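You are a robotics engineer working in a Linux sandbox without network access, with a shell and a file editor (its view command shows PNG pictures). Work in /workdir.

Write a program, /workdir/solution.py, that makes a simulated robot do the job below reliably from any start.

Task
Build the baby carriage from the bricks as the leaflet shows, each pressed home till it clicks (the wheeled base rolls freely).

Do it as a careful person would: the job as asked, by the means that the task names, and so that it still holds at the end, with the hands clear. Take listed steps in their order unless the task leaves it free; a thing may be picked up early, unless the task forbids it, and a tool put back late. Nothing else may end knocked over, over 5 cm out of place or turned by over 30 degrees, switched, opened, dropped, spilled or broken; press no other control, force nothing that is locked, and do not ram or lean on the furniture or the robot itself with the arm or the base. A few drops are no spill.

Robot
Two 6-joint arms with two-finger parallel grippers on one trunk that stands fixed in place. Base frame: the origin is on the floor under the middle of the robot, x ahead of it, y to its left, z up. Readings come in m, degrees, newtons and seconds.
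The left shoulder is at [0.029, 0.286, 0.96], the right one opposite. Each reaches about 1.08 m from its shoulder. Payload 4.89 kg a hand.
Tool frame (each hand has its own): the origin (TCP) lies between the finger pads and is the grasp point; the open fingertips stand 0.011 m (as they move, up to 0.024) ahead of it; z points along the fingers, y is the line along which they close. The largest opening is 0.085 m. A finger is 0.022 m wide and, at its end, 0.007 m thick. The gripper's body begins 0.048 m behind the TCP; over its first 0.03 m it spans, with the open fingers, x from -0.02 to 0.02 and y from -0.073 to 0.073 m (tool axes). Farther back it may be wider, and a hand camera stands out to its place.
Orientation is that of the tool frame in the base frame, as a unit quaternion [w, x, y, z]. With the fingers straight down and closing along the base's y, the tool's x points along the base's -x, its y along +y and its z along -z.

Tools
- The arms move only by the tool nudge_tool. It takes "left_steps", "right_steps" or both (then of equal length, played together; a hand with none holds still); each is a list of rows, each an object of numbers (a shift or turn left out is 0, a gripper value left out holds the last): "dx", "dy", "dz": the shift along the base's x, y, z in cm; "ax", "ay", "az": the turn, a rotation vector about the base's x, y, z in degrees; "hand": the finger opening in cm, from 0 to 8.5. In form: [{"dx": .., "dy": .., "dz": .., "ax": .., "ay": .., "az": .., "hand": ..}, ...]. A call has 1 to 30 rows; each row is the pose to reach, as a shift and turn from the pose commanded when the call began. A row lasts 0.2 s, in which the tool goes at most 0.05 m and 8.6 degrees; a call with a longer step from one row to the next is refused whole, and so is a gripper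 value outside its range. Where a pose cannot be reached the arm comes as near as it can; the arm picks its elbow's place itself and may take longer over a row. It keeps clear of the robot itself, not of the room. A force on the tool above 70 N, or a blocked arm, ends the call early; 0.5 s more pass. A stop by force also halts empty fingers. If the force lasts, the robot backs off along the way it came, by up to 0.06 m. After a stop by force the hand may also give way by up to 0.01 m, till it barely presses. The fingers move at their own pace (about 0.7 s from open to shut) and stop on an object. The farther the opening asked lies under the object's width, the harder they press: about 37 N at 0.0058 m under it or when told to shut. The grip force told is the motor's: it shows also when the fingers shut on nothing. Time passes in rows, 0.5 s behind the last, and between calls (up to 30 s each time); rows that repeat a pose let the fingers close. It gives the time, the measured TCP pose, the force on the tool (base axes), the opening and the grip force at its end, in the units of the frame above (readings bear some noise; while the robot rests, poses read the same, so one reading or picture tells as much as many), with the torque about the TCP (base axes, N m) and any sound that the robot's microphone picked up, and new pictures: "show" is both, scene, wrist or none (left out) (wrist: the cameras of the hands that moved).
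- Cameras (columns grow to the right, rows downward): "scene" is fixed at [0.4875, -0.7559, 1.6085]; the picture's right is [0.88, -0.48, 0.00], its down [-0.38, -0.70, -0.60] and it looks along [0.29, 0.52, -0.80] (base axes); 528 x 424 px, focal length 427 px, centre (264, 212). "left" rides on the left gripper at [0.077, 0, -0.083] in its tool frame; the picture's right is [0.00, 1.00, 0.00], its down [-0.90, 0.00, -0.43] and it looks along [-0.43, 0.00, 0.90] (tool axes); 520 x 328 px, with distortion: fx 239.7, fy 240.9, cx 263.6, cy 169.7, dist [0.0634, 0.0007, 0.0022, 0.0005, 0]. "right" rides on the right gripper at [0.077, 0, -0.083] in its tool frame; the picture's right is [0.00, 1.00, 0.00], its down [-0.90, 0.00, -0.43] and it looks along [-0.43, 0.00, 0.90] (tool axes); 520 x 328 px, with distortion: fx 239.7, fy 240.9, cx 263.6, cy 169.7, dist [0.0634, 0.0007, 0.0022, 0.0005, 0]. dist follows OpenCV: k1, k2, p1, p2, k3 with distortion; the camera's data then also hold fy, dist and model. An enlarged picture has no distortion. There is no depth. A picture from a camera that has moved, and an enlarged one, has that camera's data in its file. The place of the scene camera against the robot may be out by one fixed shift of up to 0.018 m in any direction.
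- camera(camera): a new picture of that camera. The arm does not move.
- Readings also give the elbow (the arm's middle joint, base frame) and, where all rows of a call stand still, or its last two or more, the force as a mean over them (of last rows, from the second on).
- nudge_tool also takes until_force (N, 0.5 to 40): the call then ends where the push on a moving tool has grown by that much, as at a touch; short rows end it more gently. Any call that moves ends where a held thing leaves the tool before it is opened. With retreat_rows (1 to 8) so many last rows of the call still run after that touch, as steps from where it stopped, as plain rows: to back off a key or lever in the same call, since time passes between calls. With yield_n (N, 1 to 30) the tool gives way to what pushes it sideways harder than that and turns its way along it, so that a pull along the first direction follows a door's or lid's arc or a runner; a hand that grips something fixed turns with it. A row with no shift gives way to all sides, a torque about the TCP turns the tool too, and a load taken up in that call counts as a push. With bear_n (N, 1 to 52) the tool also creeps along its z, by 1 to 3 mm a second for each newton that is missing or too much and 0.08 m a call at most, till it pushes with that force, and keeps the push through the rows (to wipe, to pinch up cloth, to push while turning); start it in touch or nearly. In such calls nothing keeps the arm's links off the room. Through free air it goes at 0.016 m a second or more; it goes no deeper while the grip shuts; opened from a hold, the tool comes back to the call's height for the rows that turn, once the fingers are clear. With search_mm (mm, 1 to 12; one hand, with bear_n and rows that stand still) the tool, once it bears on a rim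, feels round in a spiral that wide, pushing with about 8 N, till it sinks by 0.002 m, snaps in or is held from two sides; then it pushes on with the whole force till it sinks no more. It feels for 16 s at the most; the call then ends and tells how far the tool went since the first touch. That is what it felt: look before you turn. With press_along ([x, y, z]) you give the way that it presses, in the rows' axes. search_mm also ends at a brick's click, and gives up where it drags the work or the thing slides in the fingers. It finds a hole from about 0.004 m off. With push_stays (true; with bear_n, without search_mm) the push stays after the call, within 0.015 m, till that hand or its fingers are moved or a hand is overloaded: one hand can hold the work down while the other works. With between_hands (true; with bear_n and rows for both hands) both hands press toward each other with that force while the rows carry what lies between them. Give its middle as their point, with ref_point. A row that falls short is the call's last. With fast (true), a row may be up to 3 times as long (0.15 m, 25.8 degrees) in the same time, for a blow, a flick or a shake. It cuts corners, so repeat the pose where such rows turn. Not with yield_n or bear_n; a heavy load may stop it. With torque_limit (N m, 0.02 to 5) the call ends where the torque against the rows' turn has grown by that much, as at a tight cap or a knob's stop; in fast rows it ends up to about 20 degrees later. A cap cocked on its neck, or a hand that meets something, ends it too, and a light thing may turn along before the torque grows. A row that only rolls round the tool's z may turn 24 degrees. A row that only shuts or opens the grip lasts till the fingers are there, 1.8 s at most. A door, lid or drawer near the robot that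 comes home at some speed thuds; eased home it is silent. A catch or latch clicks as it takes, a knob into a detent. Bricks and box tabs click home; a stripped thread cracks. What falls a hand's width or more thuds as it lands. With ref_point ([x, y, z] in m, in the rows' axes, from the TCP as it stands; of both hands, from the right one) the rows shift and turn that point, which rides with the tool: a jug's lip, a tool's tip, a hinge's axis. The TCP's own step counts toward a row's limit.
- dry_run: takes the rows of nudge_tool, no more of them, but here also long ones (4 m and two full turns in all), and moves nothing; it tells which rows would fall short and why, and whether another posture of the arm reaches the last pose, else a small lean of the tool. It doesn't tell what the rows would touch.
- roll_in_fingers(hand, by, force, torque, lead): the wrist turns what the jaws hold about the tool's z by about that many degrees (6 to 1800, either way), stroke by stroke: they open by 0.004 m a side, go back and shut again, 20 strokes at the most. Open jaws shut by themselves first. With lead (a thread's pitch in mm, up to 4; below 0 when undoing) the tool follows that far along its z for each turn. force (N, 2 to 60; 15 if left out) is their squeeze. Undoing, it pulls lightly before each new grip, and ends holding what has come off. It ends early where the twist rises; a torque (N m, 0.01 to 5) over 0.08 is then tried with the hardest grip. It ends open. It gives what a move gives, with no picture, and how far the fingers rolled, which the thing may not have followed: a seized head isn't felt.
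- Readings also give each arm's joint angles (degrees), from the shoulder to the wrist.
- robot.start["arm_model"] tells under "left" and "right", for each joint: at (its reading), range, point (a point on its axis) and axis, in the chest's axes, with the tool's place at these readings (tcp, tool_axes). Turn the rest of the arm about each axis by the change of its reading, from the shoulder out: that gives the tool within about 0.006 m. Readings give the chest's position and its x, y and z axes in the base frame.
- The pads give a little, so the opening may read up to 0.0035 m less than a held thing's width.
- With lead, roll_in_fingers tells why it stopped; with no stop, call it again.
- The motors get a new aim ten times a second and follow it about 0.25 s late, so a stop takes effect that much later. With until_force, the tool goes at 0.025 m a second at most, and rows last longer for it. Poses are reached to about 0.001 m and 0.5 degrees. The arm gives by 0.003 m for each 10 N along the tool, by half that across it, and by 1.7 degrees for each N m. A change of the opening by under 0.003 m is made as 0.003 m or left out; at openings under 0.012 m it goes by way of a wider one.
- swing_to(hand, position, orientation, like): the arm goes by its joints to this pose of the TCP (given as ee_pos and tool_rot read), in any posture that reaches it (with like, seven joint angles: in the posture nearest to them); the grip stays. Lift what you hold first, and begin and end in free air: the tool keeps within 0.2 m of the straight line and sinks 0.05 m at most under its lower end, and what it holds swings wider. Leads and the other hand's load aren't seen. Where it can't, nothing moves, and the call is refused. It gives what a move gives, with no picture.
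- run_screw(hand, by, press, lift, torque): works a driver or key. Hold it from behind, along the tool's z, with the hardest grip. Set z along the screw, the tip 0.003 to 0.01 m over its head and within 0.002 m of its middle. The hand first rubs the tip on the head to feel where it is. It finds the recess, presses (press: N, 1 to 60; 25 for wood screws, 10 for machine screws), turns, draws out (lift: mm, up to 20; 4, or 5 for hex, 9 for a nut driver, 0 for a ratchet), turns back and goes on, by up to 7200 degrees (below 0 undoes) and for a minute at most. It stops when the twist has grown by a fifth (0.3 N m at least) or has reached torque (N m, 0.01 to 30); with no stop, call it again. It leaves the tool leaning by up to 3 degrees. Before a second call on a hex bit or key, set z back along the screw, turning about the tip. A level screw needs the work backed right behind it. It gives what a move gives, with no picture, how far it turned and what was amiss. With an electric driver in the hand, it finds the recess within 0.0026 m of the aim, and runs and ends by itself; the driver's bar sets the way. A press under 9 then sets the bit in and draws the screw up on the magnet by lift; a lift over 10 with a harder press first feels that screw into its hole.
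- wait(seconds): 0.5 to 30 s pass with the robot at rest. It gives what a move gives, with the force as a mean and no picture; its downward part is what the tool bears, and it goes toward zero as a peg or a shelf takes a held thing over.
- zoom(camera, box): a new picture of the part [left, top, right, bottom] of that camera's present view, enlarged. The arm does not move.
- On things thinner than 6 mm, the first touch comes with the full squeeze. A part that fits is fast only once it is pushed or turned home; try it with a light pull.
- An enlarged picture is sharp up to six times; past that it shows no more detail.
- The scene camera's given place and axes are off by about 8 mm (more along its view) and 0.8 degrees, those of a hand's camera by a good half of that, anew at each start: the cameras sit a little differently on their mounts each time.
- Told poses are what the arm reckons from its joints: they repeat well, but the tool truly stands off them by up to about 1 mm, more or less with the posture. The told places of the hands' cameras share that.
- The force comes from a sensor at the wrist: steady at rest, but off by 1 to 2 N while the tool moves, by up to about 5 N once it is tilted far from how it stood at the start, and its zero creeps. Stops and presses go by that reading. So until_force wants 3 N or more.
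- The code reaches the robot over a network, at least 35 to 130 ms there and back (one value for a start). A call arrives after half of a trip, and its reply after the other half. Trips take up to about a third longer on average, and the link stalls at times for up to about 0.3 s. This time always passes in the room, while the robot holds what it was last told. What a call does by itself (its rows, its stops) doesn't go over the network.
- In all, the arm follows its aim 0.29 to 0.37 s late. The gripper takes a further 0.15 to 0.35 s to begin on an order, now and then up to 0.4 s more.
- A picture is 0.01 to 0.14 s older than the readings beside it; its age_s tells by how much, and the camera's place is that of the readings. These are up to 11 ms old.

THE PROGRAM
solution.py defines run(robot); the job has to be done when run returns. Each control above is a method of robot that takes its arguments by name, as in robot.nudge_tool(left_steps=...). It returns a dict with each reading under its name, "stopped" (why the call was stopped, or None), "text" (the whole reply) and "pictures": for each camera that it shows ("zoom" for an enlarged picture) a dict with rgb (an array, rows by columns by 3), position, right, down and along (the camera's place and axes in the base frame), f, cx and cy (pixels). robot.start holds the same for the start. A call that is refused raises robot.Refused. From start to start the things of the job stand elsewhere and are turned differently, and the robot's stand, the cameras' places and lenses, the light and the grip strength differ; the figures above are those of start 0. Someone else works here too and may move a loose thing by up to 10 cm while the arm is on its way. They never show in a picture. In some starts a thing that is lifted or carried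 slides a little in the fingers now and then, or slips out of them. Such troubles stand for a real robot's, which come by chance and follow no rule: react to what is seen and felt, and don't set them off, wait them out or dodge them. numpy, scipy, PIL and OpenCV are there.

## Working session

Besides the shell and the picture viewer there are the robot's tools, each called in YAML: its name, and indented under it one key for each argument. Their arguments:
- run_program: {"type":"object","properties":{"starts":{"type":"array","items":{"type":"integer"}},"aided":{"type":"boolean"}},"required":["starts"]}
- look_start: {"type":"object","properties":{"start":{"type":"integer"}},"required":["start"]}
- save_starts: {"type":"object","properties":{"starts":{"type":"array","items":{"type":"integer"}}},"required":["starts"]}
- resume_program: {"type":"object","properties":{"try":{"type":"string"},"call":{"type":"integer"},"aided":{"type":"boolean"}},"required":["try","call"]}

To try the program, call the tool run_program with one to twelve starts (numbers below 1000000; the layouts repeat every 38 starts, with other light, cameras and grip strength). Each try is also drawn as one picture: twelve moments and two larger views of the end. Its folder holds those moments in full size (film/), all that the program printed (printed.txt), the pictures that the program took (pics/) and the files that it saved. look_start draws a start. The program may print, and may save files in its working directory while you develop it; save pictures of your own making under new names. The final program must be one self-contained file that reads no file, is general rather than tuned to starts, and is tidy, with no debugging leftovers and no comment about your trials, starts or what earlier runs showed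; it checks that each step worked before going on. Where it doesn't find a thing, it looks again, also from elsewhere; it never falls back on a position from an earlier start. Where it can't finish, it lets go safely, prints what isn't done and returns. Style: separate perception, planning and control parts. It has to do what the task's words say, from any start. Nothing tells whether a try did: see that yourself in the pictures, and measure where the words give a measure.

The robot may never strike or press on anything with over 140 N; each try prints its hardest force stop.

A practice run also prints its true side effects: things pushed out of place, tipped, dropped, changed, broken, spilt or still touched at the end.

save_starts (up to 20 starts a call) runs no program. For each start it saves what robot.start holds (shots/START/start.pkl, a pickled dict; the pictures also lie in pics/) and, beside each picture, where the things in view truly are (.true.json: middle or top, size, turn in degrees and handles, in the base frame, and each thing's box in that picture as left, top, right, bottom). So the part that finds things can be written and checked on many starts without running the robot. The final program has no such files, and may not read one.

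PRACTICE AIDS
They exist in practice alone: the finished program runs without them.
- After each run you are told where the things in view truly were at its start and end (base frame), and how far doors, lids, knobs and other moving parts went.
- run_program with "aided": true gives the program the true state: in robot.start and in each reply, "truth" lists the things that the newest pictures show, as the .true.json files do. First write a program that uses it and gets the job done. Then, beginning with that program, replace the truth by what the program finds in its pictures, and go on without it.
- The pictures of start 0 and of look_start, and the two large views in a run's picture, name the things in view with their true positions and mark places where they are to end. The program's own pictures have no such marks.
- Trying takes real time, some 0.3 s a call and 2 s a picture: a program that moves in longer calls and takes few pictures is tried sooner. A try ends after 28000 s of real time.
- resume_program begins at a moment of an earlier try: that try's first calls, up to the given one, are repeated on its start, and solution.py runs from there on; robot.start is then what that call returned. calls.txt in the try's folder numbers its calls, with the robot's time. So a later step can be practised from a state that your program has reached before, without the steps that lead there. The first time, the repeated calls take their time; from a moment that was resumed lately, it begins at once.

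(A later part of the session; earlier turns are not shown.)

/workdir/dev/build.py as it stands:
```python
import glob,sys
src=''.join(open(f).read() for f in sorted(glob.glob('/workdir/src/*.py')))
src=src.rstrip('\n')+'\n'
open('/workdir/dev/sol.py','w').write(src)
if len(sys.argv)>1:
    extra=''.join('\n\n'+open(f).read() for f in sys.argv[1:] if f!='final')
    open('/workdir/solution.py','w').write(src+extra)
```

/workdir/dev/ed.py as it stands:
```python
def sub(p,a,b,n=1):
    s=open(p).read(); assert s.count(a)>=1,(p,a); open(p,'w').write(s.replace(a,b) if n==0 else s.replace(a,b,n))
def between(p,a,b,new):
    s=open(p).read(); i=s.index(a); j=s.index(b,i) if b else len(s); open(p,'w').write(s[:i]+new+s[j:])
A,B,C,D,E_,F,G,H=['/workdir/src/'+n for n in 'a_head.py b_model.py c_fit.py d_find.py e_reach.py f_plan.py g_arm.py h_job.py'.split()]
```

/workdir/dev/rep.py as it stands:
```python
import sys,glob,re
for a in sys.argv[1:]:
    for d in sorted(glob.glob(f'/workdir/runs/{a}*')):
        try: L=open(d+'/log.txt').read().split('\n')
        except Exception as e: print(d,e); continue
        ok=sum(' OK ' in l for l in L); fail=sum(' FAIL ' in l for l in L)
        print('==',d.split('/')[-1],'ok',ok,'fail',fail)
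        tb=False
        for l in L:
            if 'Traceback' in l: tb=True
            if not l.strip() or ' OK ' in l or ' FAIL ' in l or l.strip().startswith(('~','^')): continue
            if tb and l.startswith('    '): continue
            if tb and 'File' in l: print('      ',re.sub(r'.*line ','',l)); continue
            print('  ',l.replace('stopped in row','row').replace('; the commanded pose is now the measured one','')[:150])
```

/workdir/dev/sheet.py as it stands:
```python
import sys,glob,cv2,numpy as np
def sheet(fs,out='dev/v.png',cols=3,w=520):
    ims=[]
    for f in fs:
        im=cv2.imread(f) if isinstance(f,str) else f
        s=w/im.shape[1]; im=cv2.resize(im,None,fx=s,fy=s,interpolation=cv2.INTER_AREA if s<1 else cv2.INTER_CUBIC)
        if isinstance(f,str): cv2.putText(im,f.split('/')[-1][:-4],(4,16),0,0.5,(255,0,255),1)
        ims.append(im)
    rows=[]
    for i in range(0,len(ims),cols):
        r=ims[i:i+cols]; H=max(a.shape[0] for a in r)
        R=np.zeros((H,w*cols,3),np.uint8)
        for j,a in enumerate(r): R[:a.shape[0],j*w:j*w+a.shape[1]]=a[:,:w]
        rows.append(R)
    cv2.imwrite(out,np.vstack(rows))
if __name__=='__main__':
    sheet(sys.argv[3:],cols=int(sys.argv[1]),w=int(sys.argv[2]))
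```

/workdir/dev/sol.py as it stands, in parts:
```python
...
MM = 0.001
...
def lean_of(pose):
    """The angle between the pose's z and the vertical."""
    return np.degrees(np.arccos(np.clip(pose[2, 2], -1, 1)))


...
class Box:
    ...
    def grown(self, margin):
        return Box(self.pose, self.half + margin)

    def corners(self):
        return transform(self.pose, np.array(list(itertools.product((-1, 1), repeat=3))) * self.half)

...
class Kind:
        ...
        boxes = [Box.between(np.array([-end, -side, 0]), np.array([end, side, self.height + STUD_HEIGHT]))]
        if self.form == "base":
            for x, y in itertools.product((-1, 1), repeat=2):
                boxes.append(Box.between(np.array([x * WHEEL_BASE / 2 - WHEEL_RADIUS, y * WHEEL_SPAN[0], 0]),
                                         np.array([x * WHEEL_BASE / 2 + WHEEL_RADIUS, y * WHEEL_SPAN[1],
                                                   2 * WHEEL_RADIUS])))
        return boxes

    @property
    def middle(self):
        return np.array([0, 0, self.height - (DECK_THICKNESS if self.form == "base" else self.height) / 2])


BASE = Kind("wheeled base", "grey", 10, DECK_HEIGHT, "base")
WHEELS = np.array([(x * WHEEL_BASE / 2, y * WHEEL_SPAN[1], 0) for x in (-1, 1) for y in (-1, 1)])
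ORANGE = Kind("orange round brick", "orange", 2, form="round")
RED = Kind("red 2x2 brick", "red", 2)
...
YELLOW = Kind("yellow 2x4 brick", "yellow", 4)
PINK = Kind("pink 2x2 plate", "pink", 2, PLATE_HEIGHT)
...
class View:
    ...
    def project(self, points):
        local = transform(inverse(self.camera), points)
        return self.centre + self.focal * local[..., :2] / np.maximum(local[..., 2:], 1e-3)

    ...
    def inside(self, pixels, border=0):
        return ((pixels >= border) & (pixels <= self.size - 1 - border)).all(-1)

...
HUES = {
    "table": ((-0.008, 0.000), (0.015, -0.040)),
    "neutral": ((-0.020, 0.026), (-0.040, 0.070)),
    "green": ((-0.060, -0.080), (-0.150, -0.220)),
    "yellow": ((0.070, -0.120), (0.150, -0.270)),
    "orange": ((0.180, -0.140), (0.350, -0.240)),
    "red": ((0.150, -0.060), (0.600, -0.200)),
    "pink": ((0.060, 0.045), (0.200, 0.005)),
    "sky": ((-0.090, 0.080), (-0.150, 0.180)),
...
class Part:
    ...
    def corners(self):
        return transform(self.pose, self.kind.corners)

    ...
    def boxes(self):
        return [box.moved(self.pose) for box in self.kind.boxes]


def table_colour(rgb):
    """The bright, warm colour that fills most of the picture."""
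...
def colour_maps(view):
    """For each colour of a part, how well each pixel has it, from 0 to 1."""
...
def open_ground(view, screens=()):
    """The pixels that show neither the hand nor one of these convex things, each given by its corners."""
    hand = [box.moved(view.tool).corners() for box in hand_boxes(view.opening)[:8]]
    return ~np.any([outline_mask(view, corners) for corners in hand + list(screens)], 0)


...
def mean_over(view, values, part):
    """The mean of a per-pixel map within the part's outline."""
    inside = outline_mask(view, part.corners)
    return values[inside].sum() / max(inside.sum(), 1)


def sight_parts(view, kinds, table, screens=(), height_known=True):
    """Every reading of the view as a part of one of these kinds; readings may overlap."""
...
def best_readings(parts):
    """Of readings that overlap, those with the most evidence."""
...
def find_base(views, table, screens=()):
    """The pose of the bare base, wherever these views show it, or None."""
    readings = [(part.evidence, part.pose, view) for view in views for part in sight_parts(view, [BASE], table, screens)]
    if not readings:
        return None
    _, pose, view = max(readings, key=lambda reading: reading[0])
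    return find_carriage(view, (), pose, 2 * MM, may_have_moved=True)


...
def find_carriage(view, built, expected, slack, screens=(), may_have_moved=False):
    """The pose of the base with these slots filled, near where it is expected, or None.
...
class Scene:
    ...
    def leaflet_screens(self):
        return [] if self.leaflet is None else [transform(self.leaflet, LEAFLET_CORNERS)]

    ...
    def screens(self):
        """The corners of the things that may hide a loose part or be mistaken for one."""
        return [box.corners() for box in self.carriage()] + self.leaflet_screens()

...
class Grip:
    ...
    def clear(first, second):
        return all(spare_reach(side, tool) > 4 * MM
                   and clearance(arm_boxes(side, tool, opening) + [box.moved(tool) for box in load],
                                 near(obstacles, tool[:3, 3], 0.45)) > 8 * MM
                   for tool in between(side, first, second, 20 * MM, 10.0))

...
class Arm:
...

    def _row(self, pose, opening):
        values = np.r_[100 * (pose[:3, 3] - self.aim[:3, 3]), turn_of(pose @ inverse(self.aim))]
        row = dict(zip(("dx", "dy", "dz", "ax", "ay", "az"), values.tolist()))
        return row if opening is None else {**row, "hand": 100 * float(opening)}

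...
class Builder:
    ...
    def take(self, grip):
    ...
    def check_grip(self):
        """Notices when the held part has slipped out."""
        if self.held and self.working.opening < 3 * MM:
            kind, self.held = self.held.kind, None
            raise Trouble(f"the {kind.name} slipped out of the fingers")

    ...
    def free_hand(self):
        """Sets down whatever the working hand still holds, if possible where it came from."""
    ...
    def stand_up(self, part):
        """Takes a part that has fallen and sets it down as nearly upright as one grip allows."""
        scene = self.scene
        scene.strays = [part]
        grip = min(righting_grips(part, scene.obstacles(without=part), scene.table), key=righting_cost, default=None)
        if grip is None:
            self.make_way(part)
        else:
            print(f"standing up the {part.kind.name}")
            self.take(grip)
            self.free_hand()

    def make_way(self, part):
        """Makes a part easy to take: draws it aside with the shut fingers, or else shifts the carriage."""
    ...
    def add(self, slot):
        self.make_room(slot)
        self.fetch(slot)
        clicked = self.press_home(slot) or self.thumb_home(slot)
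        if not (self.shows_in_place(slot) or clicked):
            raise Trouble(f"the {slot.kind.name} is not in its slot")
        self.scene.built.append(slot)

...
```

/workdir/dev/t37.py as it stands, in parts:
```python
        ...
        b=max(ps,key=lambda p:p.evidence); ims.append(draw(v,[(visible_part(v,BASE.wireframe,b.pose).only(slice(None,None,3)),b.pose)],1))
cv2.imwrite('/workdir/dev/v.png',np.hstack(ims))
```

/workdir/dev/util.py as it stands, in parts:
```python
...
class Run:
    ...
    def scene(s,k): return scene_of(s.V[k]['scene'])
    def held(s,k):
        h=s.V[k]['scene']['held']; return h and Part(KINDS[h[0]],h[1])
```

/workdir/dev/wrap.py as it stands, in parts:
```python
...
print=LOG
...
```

```bash
cd /workdir; python3 - <<'E'
import sys; sys.path.insert(0,'dev')
from ed import *
sub(H,'''            self.take(grip)
            self.free_hand()
''','''            self.take(grip)
            scene.strays = [part]  # its old place stays barred, for it may have lain on something
            self.free_hand()
''')
sub(D,'''    readings = [(part.evidence, part.pose, view) for view in views for part in sight_parts(view, [BASE], table, screens)]
    if not readings:
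        return None
    _, pose, view = max(readings, key=lambda reading: reading[0])
    return find_carriage(view, (), pose, 2 * MM, may_have_moved=True)
''','''    readings = [(view, part) for view in views for part in sight_parts(view, [BASE], table, screens)]
    if not readings:
        return None
    view, part = max(readings, key=lambda reading: reading[1].evidence)
    return find_carriage(view, (), part.pose, 2 * MM, may_have_moved=True)
''')
E
python3 dev/lint.py; python3 dev/build.py dev/wrap.py dev/e14.py; cat > dev/t41.py <<'E'
# find_base on the first surveys of logged runs against the old reading
from util import *
for d in sorted(glob.glob(f'/workdir/runs/{sys.argv[1]}*')):
    try: R=Run(d.split('/')[-1])
    except Exception: continue
    sc=R.scene(26); vs=[R.view(k,True) for k in range(12)]
    old=best_readings([p for v in vs for p in sight_parts(v,[BASE],sc.table,sc.leaflet_screens())])[0].pose
    b=find_base(vs,sc.table,sc.leaflet_screens())
    print(d[-2:],None if b is None else ((b-old)[:3,3]*1000,round(lean_of(b),1)),flush=True)
E
timeout 500 python3 dev/t41.py 019 > /tmp/a.txt & timeout 500 python3 dev/t41.py 02[1-4] > /tmp/b.txt; wait; cat /tmp/a.txt /tmp/b.txt
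```

```text
unused run
39 (array([-0.257, -0.276,  0.709]), np.float64(0.2))
40 (array([-0.177, -0.268,  0.469]), np.float64(0.2))
42 (array([ 0.111,  0.519, -0.167]), np.float64(0.6))
43 (array([-0.062, -0.334,  0.858]), np.float64(0.2))
48 (array([-0.01 ,  0.217, -0.017]), np.float64(0.2))
50 (array([-0.229, -0.6  ,  0.661]), np.float64(0.4))
53 (array([-0.18 ,  0.334, -0.228]), np.float64(0.4))
54 (array([-0.458, -0.722,  1.581]), np.float64(0.2))
55 (array([-0.048, -0.385, -0.33 ]), np.float64(0.4))
62 (array([ 0.321, -0.714, -1.032]), np.float64(0.3))
66 (array([-0.154,  0.539,  0.666]), np.float64(0.1))
71 (array([ 0.14 ,  0.67 , -0.797]), np.float64(0.3))
72 (array([ 0.051,  0.122, -0.206]), np.float64(0.0))
74 (array([-0.044, -0.023, -0.139]), np.float64(0.2))
76 (array([-0.128,  0.017, -0.473]), np.float64(0.5))
77 (array([-0.014, -0.171,  0.186]), np.float64(0.2))
38 (array([-0.422, -0.589,  0.928]), np.float64(0.3))
39 (array([-0.142, -0.217,  0.639]), np.float64(0.0))
42 (array([ 0.072,  0.459, -0.029]), np.float64(0.6))
48 (array([ 0.025, -0.082, -0.168]), np.float64(0.2))
50 (array([-0.299, -0.617,  0.7  ]), np.float64(0.4))
71 (array([ 0.176,  0.791, -1.027]), np.float64(0.3))
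72 (array([ 0.126,  0.282, -0.47 ]), np.float64(0.1))
73 (array([ 0.15 , -0.565, -0.961]), np.float64(0.2))
09 (array([ 0.198, -0.274,  0.857]), np.float64(0.6))
78 (array([-0.188, -0.534,  0.753]), np.float64(0.1))
79 (array([ 0.187,  0.197, -0.379]), np.float64(0.1))
80 (array([ 0.017,  0.312, -0.167]), np.float64(0.3))
81 (array([-0.466, -0.872,  2.399]), np.float64(0.1))
82 (array([ 0.32 ,  0.289, -0.399]), np.float64(0.4))
83 (array([-0.068,  1.117,  1.41 ]), np.float64(0.1))
84 (array([-0.6  , -0.394,  0.896]), np.float64(0.5))
85 (array([-0.259,  1.282,  1.66 ]), np.float64(0.4))
```

run_program:
  starts: [80,82,85,86]
  aided: true

```text
start 80: the program ran to its end; ended at 287 s after 158 calls; force stops 0; side effects: none; picture: runs/025_start80/film.png
truly, at the start (base frame, m): grey wheeled base middle [0.841, -0.061, 0.758], turned -8.0 degrees; red two-by-two brick middle [0.656, -0.283, 0.752], turned -36.0 degrees; red two-by-two brick middle [0.973, -0.437, 0.752], turned 27.0 degrees; orange round brick middle [0.715, 0.153, 0.752], turned 24.0 degrees; white two-by-six building plate middle [0.748, -0.221, 0.745], turned -36.0 degrees; blue two-by-four brick middle [0.907, 0.221, 0.752], turned -89.0 degrees; blue two-by-four brick middle [0.764, -0.524, 0.752], turned 28.0 degrees; light blue two-by-two brick middle [0.676, -0.026, 0.752], turned -5.0 degrees; yellow two-by-four brick middle [0.759, 0.234, 0.752], turned -121.0 degrees; light blue two-by-two brick middle [0.908, -0.291, 0.752], turned 70.0 degrees; pink two-by-two building plate middle [0.835, 0.147, 0.745], turned 65.0 degrees; red two-by-two brick middle [0.895, 0.15, 0.752], turned -87.0 degrees; light green two-by-four brick middle [0.698, -0.097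, 0.752], turned 140.0 degrees; red two-by-two brick middle [0.808, -0.418, 0.752], turned -162.0 degrees; light green two-by-three brick middle [0.973, 0.16, 0.752], turned 45.0 degrees; light green two-by-two sloped brick middle [0.991, -0.123, 0.752], turned 35.0 degrees
truly, at the end (base frame, m): grey wheeled base middle [0.76, 0.002, 0.758], turned 105.0 degrees; red two-by-two brick middle [0.656, -0.283, 0.752], turned -36.0 degrees; red two-by-two brick middle [0.973, -0.437, 0.752], turned 27.0 degrees; orange round brick middle [0.777, -0.06, 0.784], turned -75.0 degrees; white two-by-six building plate middle [0.748, -0.22, 0.745], turned -35.0 degrees; blue two-by-four brick middle [0.907, 0.221, 0.752], turned -89.0 degrees; blue two-by-four brick middle [0.764, -0.524, 0.752], turned 28.0 degrees; light blue two-by-two brick middle [0.676, -0.026, 0.752], turned -5.0 degrees; yellow two-by-four brick middle [0.759, 0.234, 0.752], turned -121.0 degrees; light blue two-by-two brick middle [0.908, -0.291, 0.752], turned 70.0 degrees; pink two-by-two building plate middle [0.835, 0.147, 0.745], turned 65.0 degrees; red two-by-two brick middle [0.895, 0.15, 0.752], turned -87.0 degrees; light green two-by-four brick middle [0.698, -0.097, 0.752], turned 140.0 degrees; red two-by-two brick middle [0.764, -0.013, 0.784], turned 105.0 degrees; light green two-by-three brick middle [0.973, 0.16, 0.752], turned 45.0 degrees; light green two-by-two sloped brick middle [0.991, -0.123, 0.752], turned 35.0 degrees

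start 82: the program ran to its end; ended at 475 s after 235 calls; force stops 0; side effects: none; picture: runs/025_start82/film.png
truly, at the start (base frame, m): grey wheeled base middle [0.909, -0.195, 0.758], turned 135.0 degrees; red two-by-two brick middle [0.796, -0.036, 0.752], turned -61.0 degrees; red two-by-two brick middle [0.718, -0.037, 0.752], turned -143.0 degrees; orange round brick middle [0.669, 0.043, 0.752], turned -169.0 degrees; white two-by-six building plate middle [0.737, -0.181, 0.745], turned 56.0 degrees; blue two-by-four brick middle [0.966, 0.327, 0.752], turned 91.0 degrees; blue two-by-four brick middle [0.883, -0.034, 0.752], turned 4.0 degrees; light blue two-by-two brick middle [0.877, 0.297, 0.752], turned 157.0 degrees; yellow two-by-four brick middle [0.731, 0.037, 0.752], turned -106.0 degrees; light blue two-by-two brick middle [0.768, -0.317, 0.752], turned 82.0 degrees; pink two-by-two building plate middle [0.795, 0.141, 0.745], turned -60.0 degrees; red two-by-two brick middle [0.71, 0.337, 0.752], turned -84.0 degrees; light green two-by-four brick middle [0.802, 0.34, 0.752], turned -25.0 degrees; red two-by-two brick middle [0.901, -0.358, 0.752], turned -152.0 degrees; light green two-by-three brick middle [0.721, 0.173, 0.752], turned 147.0 degrees; light green two-by-two sloped brick middle [0.712, -0.354, 0.752], turned 175.0 degrees
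truly, at the end (base frame, m): grey wheeled base middle [0.741, 0.079, 0.758], turned 134.0 degrees; red two-by-two brick middle [0.796, -0.036, 0.752], turned -61.0 degrees; red two-by-two brick middle [0.753, 0.068, 0.784], turned 134.0 degrees; orange round brick middle [0.786, 0.033, 0.784], turned 135.0 degrees; white two-by-six building plate middle [0.743, -0.183, 0.745], turned 45.0 degrees; blue two-by-four brick middle [0.966, 0.327, 0.752], turned 91.0 degrees; blue two-by-four brick middle [0.883, -0.034, 0.752], turned 4.0 degrees; light blue two-by-two brick middle [0.877, 0.297, 0.752], turned 157.0 degrees; yellow two-by-four brick middle [0.722, -0.1, 0.752], turned -166.0 degrees; light blue two-by-two brick middle [0.768, -0.317, 0.752], turned 82.0 degrees; pink two-by-two building plate middle [0.795, 0.141, 0.745], turned -60.0 degrees; red two-by-two brick middle [0.677, 0.291, 0.752], turned -108.0 degrees; light green two-by-four brick middle [0.802, 0.34, 0.752], turned -25.0 degrees; red two-by-two brick middle [0.901, -0.358, 0.752], turned -152.0 degrees; light green two-by-three brick middle [0.72, 0.22, 0.752], turned -154.0 degrees; light green two-by-two sloped brick middle [0.712, -0.354, 0.752], turned 175.0 degrees

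start 85: the program ran to its end; ended at 274 s after 154 calls; force stops 0; side effects: none; picture: runs/025_start85/film.png
truly, at the start (base frame, m): grey wheeled base middle [0.843, -0.002, 0.758], turned -99.0 degrees; red two-by-two brick middle [0.726, -0.061, 0.752], turned -47.0 degrees; red two-by-two brick middle [0.621, -0.319, 0.752], turned -82.0 degrees; orange round brick middle [0.812, 0.372, 0.752], turned 40.0 degrees; white two-by-six building plate middle [0.745, -0.403, 0.745], turned -162.0 degrees; blue two-by-four brick middle [0.982, 0.443, 0.752], turned 145.0 degrees; blue two-by-four brick middle [0.729, 0.048, 0.752], turned 172.0 degrees; light blue two-by-two brick middle [0.894, 0.219, 0.752], turned -154.0 degrees; yellow two-by-four brick middle [0.678, 0.379, 0.752], turned -176.0 degrees; light blue two-by-two brick middle [0.732, -0.229, 0.752], turned 98.0 degrees; pink two-by-two building plate middle [0.786, 0.124, 0.745], turned 164.0 degrees; red two-by-two brick middle [0.813, 0.247, 0.752], turned -33.0 degrees; light green two-by-four brick middle [0.991, 0.302, 0.752], turned -167.0 degrees; red two-by-two brick middle [0.901, -0.149, 0.752], turned -156.0 degrees; light green two-by-three brick middle [0.637, 0.009, 0.752], turned 79.0 degrees; light green two-by-two sloped brick middle [0.865, -0.308, 0.752], turned -102.0 degrees
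truly, at the end (base frame, m): grey wheeled base middle [0.761, 0.02, 0.758], turned -45.0 degrees; red two-by-two brick middle [0.726, -0.061, 0.752], turned -47.0 degrees; red two-by-two brick middle [0.772, 0.009, 0.784], turned -135.0 degrees; orange round brick middle [0.806, -0.025, 0.784], turned -45.0 degrees; white two-by-six building plate middle [0.745, -0.403, 0.745], turned -162.0 degrees; blue two-by-four brick middle [0.982, 0.443, 0.752], turned 145.0 degrees; blue two-by-four brick middle [0.659, 0.12, 0.752], turned 172.0 degrees; light blue two-by-two brick middle [0.894, 0.219, 0.752], turned -154.0 degrees; yellow two-by-four brick middle [0.678, 0.379, 0.752], turned -176.0 degrees; light blue two-by-two brick middle [0.732, -0.229, 0.752], turned 98.0 degrees; pink two-by-two building plate middle [0.789, 0.126, 0.745], turned 165.0 degrees; red two-by-two brick middle [0.813, 0.247, 0.752], turned -33.0 degrees; light green two-by-four brick middle [0.991, 0.302, 0.752], turned -167.0 degrees; red two-by-two brick middle [0.901, -0.149, 0.752], turned -156.0 degrees; light green two-by-three brick middle [0.637, 0.009, 0.752], turned 79.0 degrees; light green two-by-two sloped brick middle [0.865, -0.308, 0.752], turned -102.0 degrees

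start 86: the program ran to its end; ended at 348 s after 192 calls; force stops 0; side effects: none; picture: runs/025_start86/film.png
truly, at the start (base frame, m): grey wheeled base middle [0.936, 0.0, 0.758], turned 78.0 degrees; red two-by-two brick middle [0.873, -0.452, 0.752], turned 91.0 degrees; red two-by-two brick middle [0.757, 0.002, 0.752], turned 16.0 degrees; orange round brick middle [0.802, 0.31, 0.752], turned 109.0 degrees; white two-by-six building plate middle [0.794, -0.079, 0.745], turned -136.0 degrees; blue two-by-four brick middle [0.682, 0.138, 0.752], turned 17.0 degrees; blue two-by-four brick middle [0.732, -0.382, 0.752], turned -125.0 degrees; light blue two-by-two brick middle [0.823, 0.064, 0.752], turned 85.0 degrees; yellow two-by-four brick middle [0.879, 0.132, 0.752], turned 169.0 degrees; light blue two-by-two brick middle [0.847, -0.365, 0.752], turned 123.0 degrees; pink two-by-two building plate middle [0.692, 0.337, 0.745], turned 37.0 degrees; red two-by-two brick middle [0.82, 0.209, 0.752], turned 36.0 degrees; light green two-by-four brick middle [0.7, 0.254, 0.752], turned 139.0 degrees; red two-by-two brick middle [0.677, -0.103, 0.752], turned -20.0 degrees; light green two-by-three brick middle [0.979, 0.33, 0.752], turned -171.0 degrees; light green two-by-two sloped brick middle [0.943, -0.196, 0.752], turned 12.0 degrees
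truly, at the end (base frame, m): grey wheeled base middle [0.76, 0.001, 0.758], turned 105.0 degrees; red two-by-two brick middle [0.873, -0.452, 0.752], turned 91.0 degrees; red two-by-two brick middle [0.721, -0.14, 0.752], turned 151.0 degrees; orange round brick middle [0.777, -0.061, 0.784], turned 15.0 degrees; white two-by-six building plate middle [0.82, -0.14, 0.745], turned -76.0 degrees; blue two-by-four brick middle [0.682, 0.138, 0.752], turned 17.0 degrees; blue two-by-four brick middle [0.732, -0.382, 0.752], turned -125.0 degrees; light blue two-by-two brick middle [0.823, 0.064, 0.752], turned 85.0 degrees; yellow two-by-four brick middle [0.879, 0.132, 0.752], turned 169.0 degrees; light blue two-by-two brick middle [0.847, -0.365, 0.752], turned 123.0 degrees; pink two-by-two building plate middle [0.692, 0.337, 0.745], turned 37.0 degrees; red two-by-two brick middle [0.82, 0.209, 0.752], turned 36.0 degrees; light green two-by-four brick middle [0.697, 0.206, 0.752], turned 144.0 degrees; red two-by-two brick middle [0.765, -0.014, 0.784], turned -75.0 degrees; light green two-by-three brick middle [0.979, 0.33, 0.752], turned -171.0 degrees; light green two-by-two sloped brick middle [0.943, -0.196, 0.752], turned 12.0 degrees
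```

```bash
cd /workdir; python3 dev/rep.py 025 | cut -c1-150 | head -90
```

```text
== 025_start80 ok 2 fail 0
    109.4 #59 v26 moving the wheeled base
    127.7 #68 v27 DROP [ 733.6  -205.75  813.5 ] [-6.23  0.12 -0.11] over white 2x6 plate
    132.0 #71 v27 trouble: the wheeled base slipped out of the fingers
    140.2 #75 v29 moving the wheeled base
    186.4 #98 v32 trouble: the fingers did not close on the orange round brick
    188.3 #100 v33 looking for: orange round brick
    282.3 #157 v53 missing []
    287.1 #158 v53 built 2 cpu 70 mem 325
== 025_start82 ok 2 fail 0
    110.4 #57 v25 moving the yellow 2x4 brick
    137.4 #71 v27 moving the green 2x3 brick
    169.2 #88 v30 moving the wheeled base
    193.3 #98 v31 DROP [ 768.26 -224.96  814.3 ] [-30.49   0.04  -0.11] over white 2x6 plate
    198.0 #101 v31 trouble: the wheeled base slipped out of the fingers
    207.1 #105 v33 moving the wheeled base
    231.3 #116 v35 trouble: the wheeled base slipped out of the fingers
    234.8 #118 v36 looking for: wheeled base
    260.1 #129 v41    stray wheeled base 5 at [596.13 151.52 749.65] fit [521.35 132.32 773.04] lean 162 low 0.9 score -0.10
    285.9 #140 v46    stray wheeled base 5 at [740.89 381.57 749.65] fit [661.87 411.38 838.94] lean 117 low 36.8 score -0.06
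    312.2 #151 v51    stray wheeled base 5 at [669.3  306.78 749.65] fit [588.15 316.21 782.32] lean 167 low 26.4 score -0.12
    362.6 #172 v64 moving the wheeled base
    434.7 #213 v71 trouble: the fingers did not close on the red 2x2 brick
    469.4 #234 v76 missing []
    474.9 #235 v76 built 2 cpu 106 mem 331
== 025_start85 ok 2 fail 0
    105.0 #57 v25 moving the blue 2x4 brick
    136.3 #74 v28 moving the wheeled base
    158.5 #84 v29 DROP [771.36 114.45 814.  ] [99.22 -0.    0.  ] over pink 2x2 plate
    162.9 #87 v29 trouble: the wheeled base slipped out of the fingers
    172.1 #91 v31 moving the wheeled base
    269.1 #153 v42 missing []
    273.8 #154 v42 built 2 cpu 55 mem 314
== 025_start86 ok 2 fail 0
    129.8 #72 v32 moving the red 2x2 brick
    162.7 #89 v35 trouble: something new lies on the building site
    168.1 #91 v36 moving the white 2x6 plate
    196.9 #107 v39 moving the wheeled base
    215.3 #116 v40 DROP [859.34 123.51 816.3 ] [75.37 21.97 -0.02] over yellow 2x4 brick
    220.5 #119 v40 trouble: the wheeled base slipped out of the fingers
    229.7 #123 v42 moving the wheeled base
    256.1 #137 v44 moving the green 2x3 slope
    343.5 #191 v54 missing []
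    348.4 #192 v54 built 2 cpu 67 mem 316
```

```bash
cd /workdir; awk '$1>170 && $1<190' runs/025_start80/moves.txt | cut -c1-190; awk '$1>207 && $1<236' runs/025_start82/moves.txt | cut -c1-190; awk '$1>422 && $1<436' runs/025_start82/moves.txt | cut -c1-190; python3 dev/build.py dev/wrap.py; cat > dev/t42.py <<'E'
from util import *
ims=[]
for a in sys.argv[1:]:
    name,ks=a.split(':'); R=Run(name)
    for k in ks.split(','):
        im=cv2.resize(R.view(int(k)).rgb[...,::-1],(520,328)); cv2.putText(im,name[-3:]+' '+k,(5,25),0,0.8,(255,0,255),2); ims.append(im)
ims+=[ims[0]*0]*(-len(ims)%3)
cv2.imwrite('/workdir/dev/v.png',np.vstack([np.hstack(ims[r:r+3]) for r in range(0,len(ims),3)]))
E
python3 dev/t42.py 025_start80:32,33 025_start82:35,36,71,72
```

```text
 173.1 #90 r 19 [ -14.    -49.98   19.04   -0.15    0.01 -105.07]  [0.6197, -0.5002, 1.0002] F [-0.1, 0.7, 0.1] w 0.0737 0.0 
 176.6 #91 l 14 [  9.11 -34.81 -15.47   0.    -0.    24.55   8.5 ]  [0.7107, 0.1512, 0.844] F [-0.3, -0.1, -0.3] w 0.0851 0.0 
 178.5 #93 l 1 [0.   0.   0.   0.   0.   0.   4.55]  [0.7107, 0.1516, 0.8444] F [0.0, -0.1, -0.1] w 0.0451 0.1 
 179.8 #94 l 2 [ 0.09 -0.02 -4.    0.   -0.   -0.13]  [0.7116, 0.1515, 0.8048] F [0.1, 0.0, 0.3] w 0.0451 0.1 
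 181.9 #95 l 2 [-0.   0.  -3.5  0.  -0.  -0. ] {'until_force': 6.0} [0.7117, 0.1513, 0.7702] F [0.0, 0.1, 0.3] w 0.0451 0.0 
 183.6 #96 l 1 [0. 0. 0. 0. 0. 0. 0.]  [0.7118, 0.1513, 0.7702] F [0.3, -0.2, 0.3] w 0.0 22.9 
 185.3 #97 l 1 [0.   0.   0.   0.   0.   0.   4.55]  [0.7118, 0.1513, 0.7702] F [0.2, 0.2, 0.4] w 0.0451 0.0 
 186.4 #98 l 2 [ 0. -0.  4. -0.  0.  0.]  [0.7118, 0.1513, 0.8099] F [-0.5, 0.2, -0.2] w 0.0451 0.1 
 188.3 #99 l 6 [ -0.32   0.3   13.47  -0.     0.   -35.63   8.5 ]  [0.7086, 0.1542, 0.9448] F [-0.3, 0.6, -0.4] w 0.0851 0.1 
 207.1 #104 r 11 [-2.75 30.24  0.    0.   -0.   22.31  8.5 ]  [0.7329, 0.0772, 0.9441] F [0.2, 0.6, -0.5] w 0.0852 0.1 
 213.7 #106 r 11 [  3.23 -30.2   -6.11  -0.     0.   -51.76   8.5 ]  [0.7656, -0.226, 0.883] F [0.0, 0.8, -0.4] w 0.0852 0.1 
 217.2 #108 r 1 [0.   0.   0.   0.   0.   0.   7.75]  [0.7654, -0.2255, 0.8833] F [-0.2, 1.2, 0.0] w 0.0784 0.1 
 218.6 #109 r 3 [-0.05  0.06 -7.5  -0.   -0.    0.05]  [0.7654, -0.2248, 0.808] F [-0.5, 0.2, 0.6] w 0.0784 0.0 
 220.8 #110 r 2 [ 0.   0.  -3.5  0.   0.   0. ] {'until_force': 6.0} [0.7653, -0.2246, 0.7737] F [-0.6, 0.9, 0.8] w 0.0784 0.0 
 223.0 #111 r 1 [0. 0. 0. 0. 0. 0. 0.]  [0.7654, -0.2246, 0.774] F [-1.2, 0.9, 2.8] w 0.0636 43.4 
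 223.9 #112 r 1 [0. 0. 0. 0. 0. 0. 0.]  [0.7654, -0.2246, 0.774] F [-0.1, 0.4, 2.4] w 0.0636 43.4 
 225.2 #113 r 2 [ 0.  0.  4.  0. -0.  0.]  [0.7647, -0.2249, 0.8134] F [-0.2, 0.5, -0.4] w 0.0484 1.9 ['stopped in row 2 (right hand): the held thing left the tool; the commanded pose is now
 228.8 #114 r 14 [ -2.48  30.51  -0.44  -0.06   0.15 -20.48]  [0.7397, 0.0805, 0.8089] F [0.2, -0.2, -0.2] w 0.0 27.7 
 231.3 #116 r 2 [ 0.   0.  -3.1  0.  -0.  -0. ] {'until_force': 6.0} [0.7399, 0.0805, 0.7778] F [-0.8, 0.7, 0.5] w 0.0 27.6 
 234.8 #117 r 14 [-0.62 -0.34 16.67  0.35  0.27 72.04  8.5 ]  [0.7333, 0.0771, 0.9441] F [-0.3, -0.3, -0.4] w 0.0852 0.1 
 422.2 #205 r 20 [-16.23 -53.73  16.32   0.35  -0.25  45.04]  [0.6194, -0.5005, 0.9993] F [-0.4, 1.5, 0.3] w 0.042 0.1 
 424.8 #206 l 9 [  9.03 -16.26 -15.5   -0.     0.     5.82   8.5 ]  [0.7103, 0.3371, 0.8445] F [0.2, -0.4, 0.0] w 0.0852 0.1 
 426.9 #208 l 1 [0.   0.   0.   0.   0.   0.   4.55]  [0.7103, 0.3371, 0.8445] F [0.1, -0.4, -0.4] w 0.0452 0.1 
 428.0 #209 l 2 [ 0.01 -0.07 -4.    0.   -0.   -0.23]  [0.71, 0.3362, 0.8048] F [0.6, -0.2, -0.3] w 0.0452 0.1 
 430.2 #210 l 2 [ 0.  -0.  -3.5 -0.   0.   0. ] {'until_force': 6.0} [0.7101, 0.3363, 0.77] F [0.7, -0.2, 0.0] w 0.0452 0.1 
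 432.0 #211 l 1 [0. 0. 0. 0. 0. 0. 0.]  [0.7101, 0.3363, 0.7701] F [0.3, -0.2, 0.1] w 0.0 35.7 
 433.6 #212 l 1 [0.   0.   0.   0.   0.   0.   4.55]  [0.7101, 0.3363, 0.7701] F [0.8, -0.1, 0.0] w 0.0452 0.1 
 434.7 #213 l 2 [-0.  0.  4.  0. -0.  0.]  [0.7104, 0.3366, 0.8099] F [0.9, -0.5, -0.5] w 0.0452 0.0 
```

View /workdir/dev/v.png

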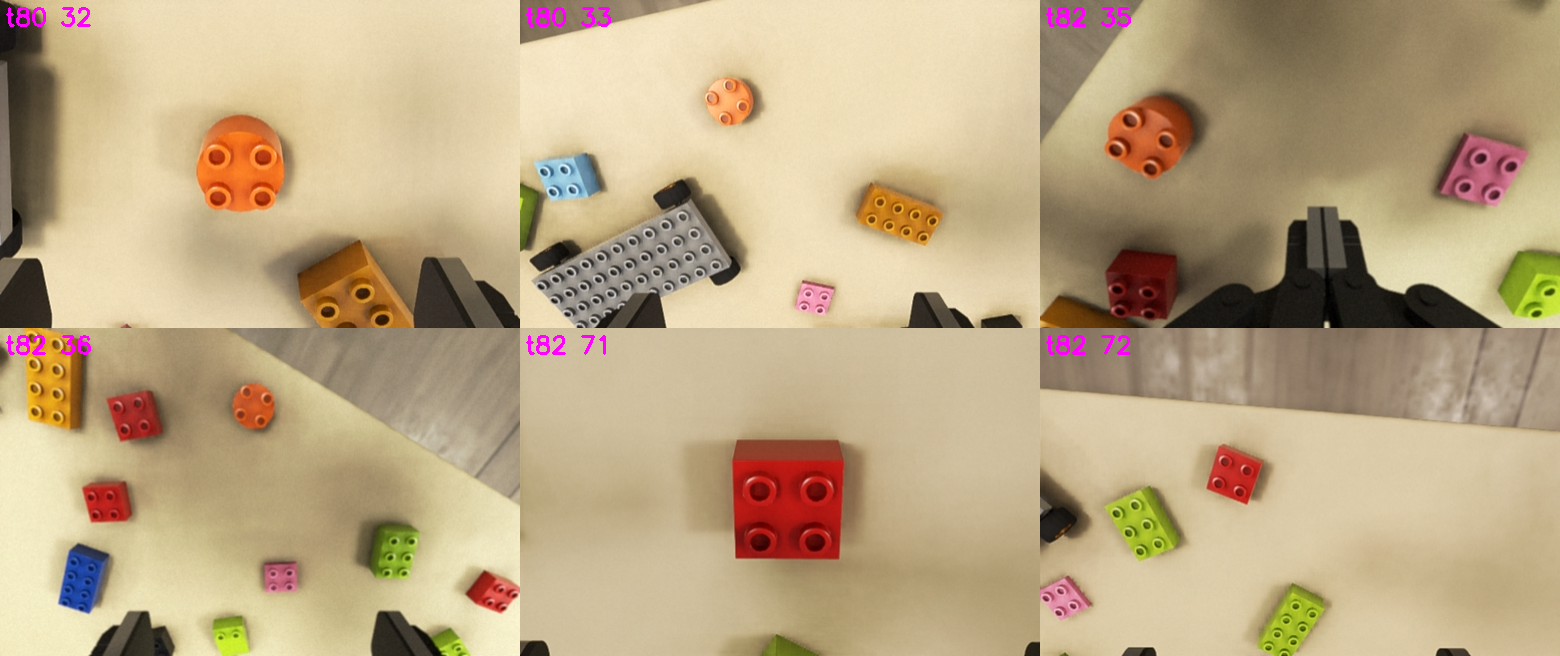

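```bash
cd /workdir; python3 - <<'E'
import sys; sys.path.insert(0,'dev')
from ed import *
sub(G,'''    def _row(self, pose, opening):''','''    @property
    def empty(self):
        """Whether the fingers have shut on nothing or have just lost what they held."""
        return self.opening < 3 * MM or "left the tool" in (self.stopped or "")

    def _row(self, pose, opening):''')
sub(H,"if self.held and self.working.opening < 3 * MM:","if self.held and self.working.empty:",0)
E
python3 dev/build.py dev/wrap.py; cat > dev/t43.py <<'E'
from util import *
R=Run('025_start80'); v=R.view(33); sc=R.scene(33)
m=colour_maps(v); y,x=int(100*v.size[1]/328),int(210*v.size[0]/520)
print(v.size,table_colour(v.smooth))
for dx,dy in ((0,0),(8,-6),(-10,10),(12,5),(-5,-8)):
    rel=v.smooth[y+dy,x+dx]/table_colour(v.smooth)+0.08; tot=rel.sum(); light=np.log(tot/3)
    print(v.smooth[y+dy,x+dx],'red %.3f blue %.3f'%((rel[0]-rel[1])/tot,rel[2]/tot-1/3-0.05*np.clip(light,-.3,.5)),{k:round(float(a[y+dy,x+dx]),2) for k,a in m.items() if a[y+dy,x+dx]>0})
print([(p.kind.name,p.centre,p.evidence) for p in sight_parts(v,[ORANGE,RED,YELLOW],sc.table)])
E
python3 dev/t43.py
```

```text
[520 327] [239.89  223.324 186.257]
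[254.818 182.679 111.324] red 0.090 blue -0.079 {'yellow': 0.3, 'red': 1.0}
[249.81  156.361  87.095] red 0.139 blue -0.100 {'yellow': 0.8, 'orange': 0.52, 'red': 1.0}
[254.793 181.792 115.105] red 0.091 blue -0.073 {'red': 1.0}
[189.031  93.918  57.565] red 0.209 blue -0.097 {'red': 1.0}
[250.113 172.613 107.691] red 0.102 blue -0.077 {'red': 1.0}
[('orange round brick', array([0.768, 0.248, 0.75 ]), np.float64(44.71351128265332)), ('orange round brick', array([0.752, 0.221, 0.75 ]), np.float64(56.43701771367711)), ('red 2x2 brick', array([0.646, 0.118, 0.75 ]), np.float64(38.02089271104492)), ('yellow 2x4 brick', array([0.76 , 0.235, 0.75 ]), np.float64(211.78185972267025))]
```

```bash
cd /workdir; cat > dev/t44.py <<'E'
from util import *
import collections, sol
variants={'old':{}, 'a':{'orange':((0.10,-0.085),(0.35,-0.24))}, 'b':{'orange':((0.10,-0.085),(0.35,-0.24)),'red':((0.10,-0.035),(0.60,-0.20))},
 'c':{'orange':((0.085,-0.075),(0.35,-0.25)),'red':((0.085,-0.03),(0.60,-0.20)),'yellow':((0.05,-0.10),(0.15,-0.27))}}
H0=dict(sol.HUES); res=collections.defaultdict(list); seen=set()
for d in sorted(glob.glob('/workdir/runs/0[12][0-9]_*'))[::-1]:
    n=d.split('/')[-1]
    if n[:3]<'019' or n[4:] in seen: continue
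    try: R=Run(n); k0=next(k for k in range(20,40) if R.V[k]['scene']['ground'] is not None)
    except Exception: continue
    seen.add(n[4:]); sc=R.scene(k0)
    for k in range(12):
        v=R.view(k,True); free=open_ground(v,sc.screens())
        ps=[p for p in sc.loose if p.kind in (ORANGE,RED,YELLOW,PINK) and v.inside(v.project(p.corners),2).all() and mean_over(v,free,p)>.95]
        if not ps: continue
        bare=open_ground(v,sc.screens()+[p.boxes[0].grown(.008).corners() for p in sc.loose])
        for name,ch in variants.items():
            sol.HUES.clear(); sol.HUES.update(H0); sol.HUES.update(ch); m=colour_maps(v)
            for p in ps:
                res[p.kind.name,name].append(mean_over(v,m[p.kind.colour]>0,p))
            for c in ('orange','red','yellow'): res['~false '+c,name].append((m[c][bare]>0).mean())
for k in sorted(res):
    a=np.array(res[k]); print(k,len(a),np.percentile(a,[0,1,3,10,50] if k[0][0]!='~' else [50,90,99,100]))
E
timeout 560 python3 dev/t44.py
```

```text
('orange round brick', 'a') 59 [0.354 0.365 0.569 0.861 0.916]
('orange round brick', 'b') 59 [0.351 0.355 0.529 0.872 0.907]
('orange round brick', 'c') 59 [0.378 0.382 0.578 0.877 0.921]
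('orange round brick', 'old') 59 [0.206 0.211 0.288 0.79  0.827]
('pink 2x2 plate', 'a') 62 [0.628 0.723 0.853 0.883 0.937]
('pink 2x2 plate', 'b') 62 [0.628 0.722 0.844 0.869 0.925]
('pink 2x2 plate', 'c') 62 [0.628 0.722 0.842 0.866 0.92 ]
('pink 2x2 plate', 'old') 62 [0.628 0.723 0.853 0.883 0.937]
('red 2x2 brick', 'a') 276 [0.479 0.706 0.82  0.899 0.946]
('red 2x2 brick', 'b') 276 [0.724 0.851 0.891 0.938 0.979]
('red 2x2 brick', 'c') 276 [0.725 0.858 0.908 0.947 0.986]
('red 2x2 brick', 'old') 276 [0.479 0.706 0.82  0.899 0.946]
('yellow 2x4 brick', 'a') 59 [0.832 0.841 0.855 0.883 0.919]
('yellow 2x4 brick', 'b') 59 [0.832 0.841 0.855 0.883 0.919]
('yellow 2x4 brick', 'c') 59 [0.843 0.848 0.852 0.895 0.928]
('yellow 2x4 brick', 'old') 59 [0.864 0.864 0.882 0.914 0.944]
('~false orange', 'a') 232 [0.    0.04  0.063 0.093]
('~false orange', 'b') 232 [0.    0.04  0.061 0.091]
('~false orange', 'c') 232 [0.    0.041 0.063 0.095]
('~false orange', 'old') 232 [0.    0.    0.003 0.006]
('~false red', 'a') 232 [0.    0.    0.006 0.008]
('~false red', 'b') 232 [0.    0.006 0.015 0.023]
('~false red', 'c') 232 [0.    0.005 0.015 0.018]
('~false red', 'old') 232 [0.    0.038 0.062 0.084]
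('~false yellow', 'a') 232 [0.    0.    0.001 0.003]
('~false yellow', 'b') 232 [0.    0.    0.001 0.003]
('~false yellow', 'c') 232 [0.    0.    0.001 0.003]
('~false yellow', 'old') 232 [0.    0.025 0.047 0.059]
```

```bash
cd /workdir; python3 - <<'E'
import sys; sys.path.insert(0,'dev')
from ed import *
sub(D,'''    "yellow": ((0.070, -0.120), (0.150, -0.270)),
    "orange": ((0.180, -0.140), (0.350, -0.240)),
    "red": ((0.150, -0.060), (0.600, -0.200)),
''','''    "yellow": ((0.050, -0.100), (0.150, -0.270)),
    "orange": ((0.085, -0.075), (0.350, -0.250)),
    "red": ((0.085, -0.030), (0.600, -0.200)),
''')
E
python3 dev/build.py dev/wrap.py; python3 dev/t43.py | tail -1; rm -rf src_bak2; cp -r src src_bak2
```

```text
[('orange round brick', array([0.768, 0.248, 0.75 ]), np.float64(47.95459169457311)), ('orange round brick', array([0.752, 0.221, 0.75 ]), np.float64(60.43945623409177)), ('orange round brick', array([0.646, 0.118, 0.75 ]), np.float64(75.21729533018134)), ('yellow 2x4 brick', array([0.76 , 0.235, 0.75 ]), np.float64(201.99520967256595))]
```

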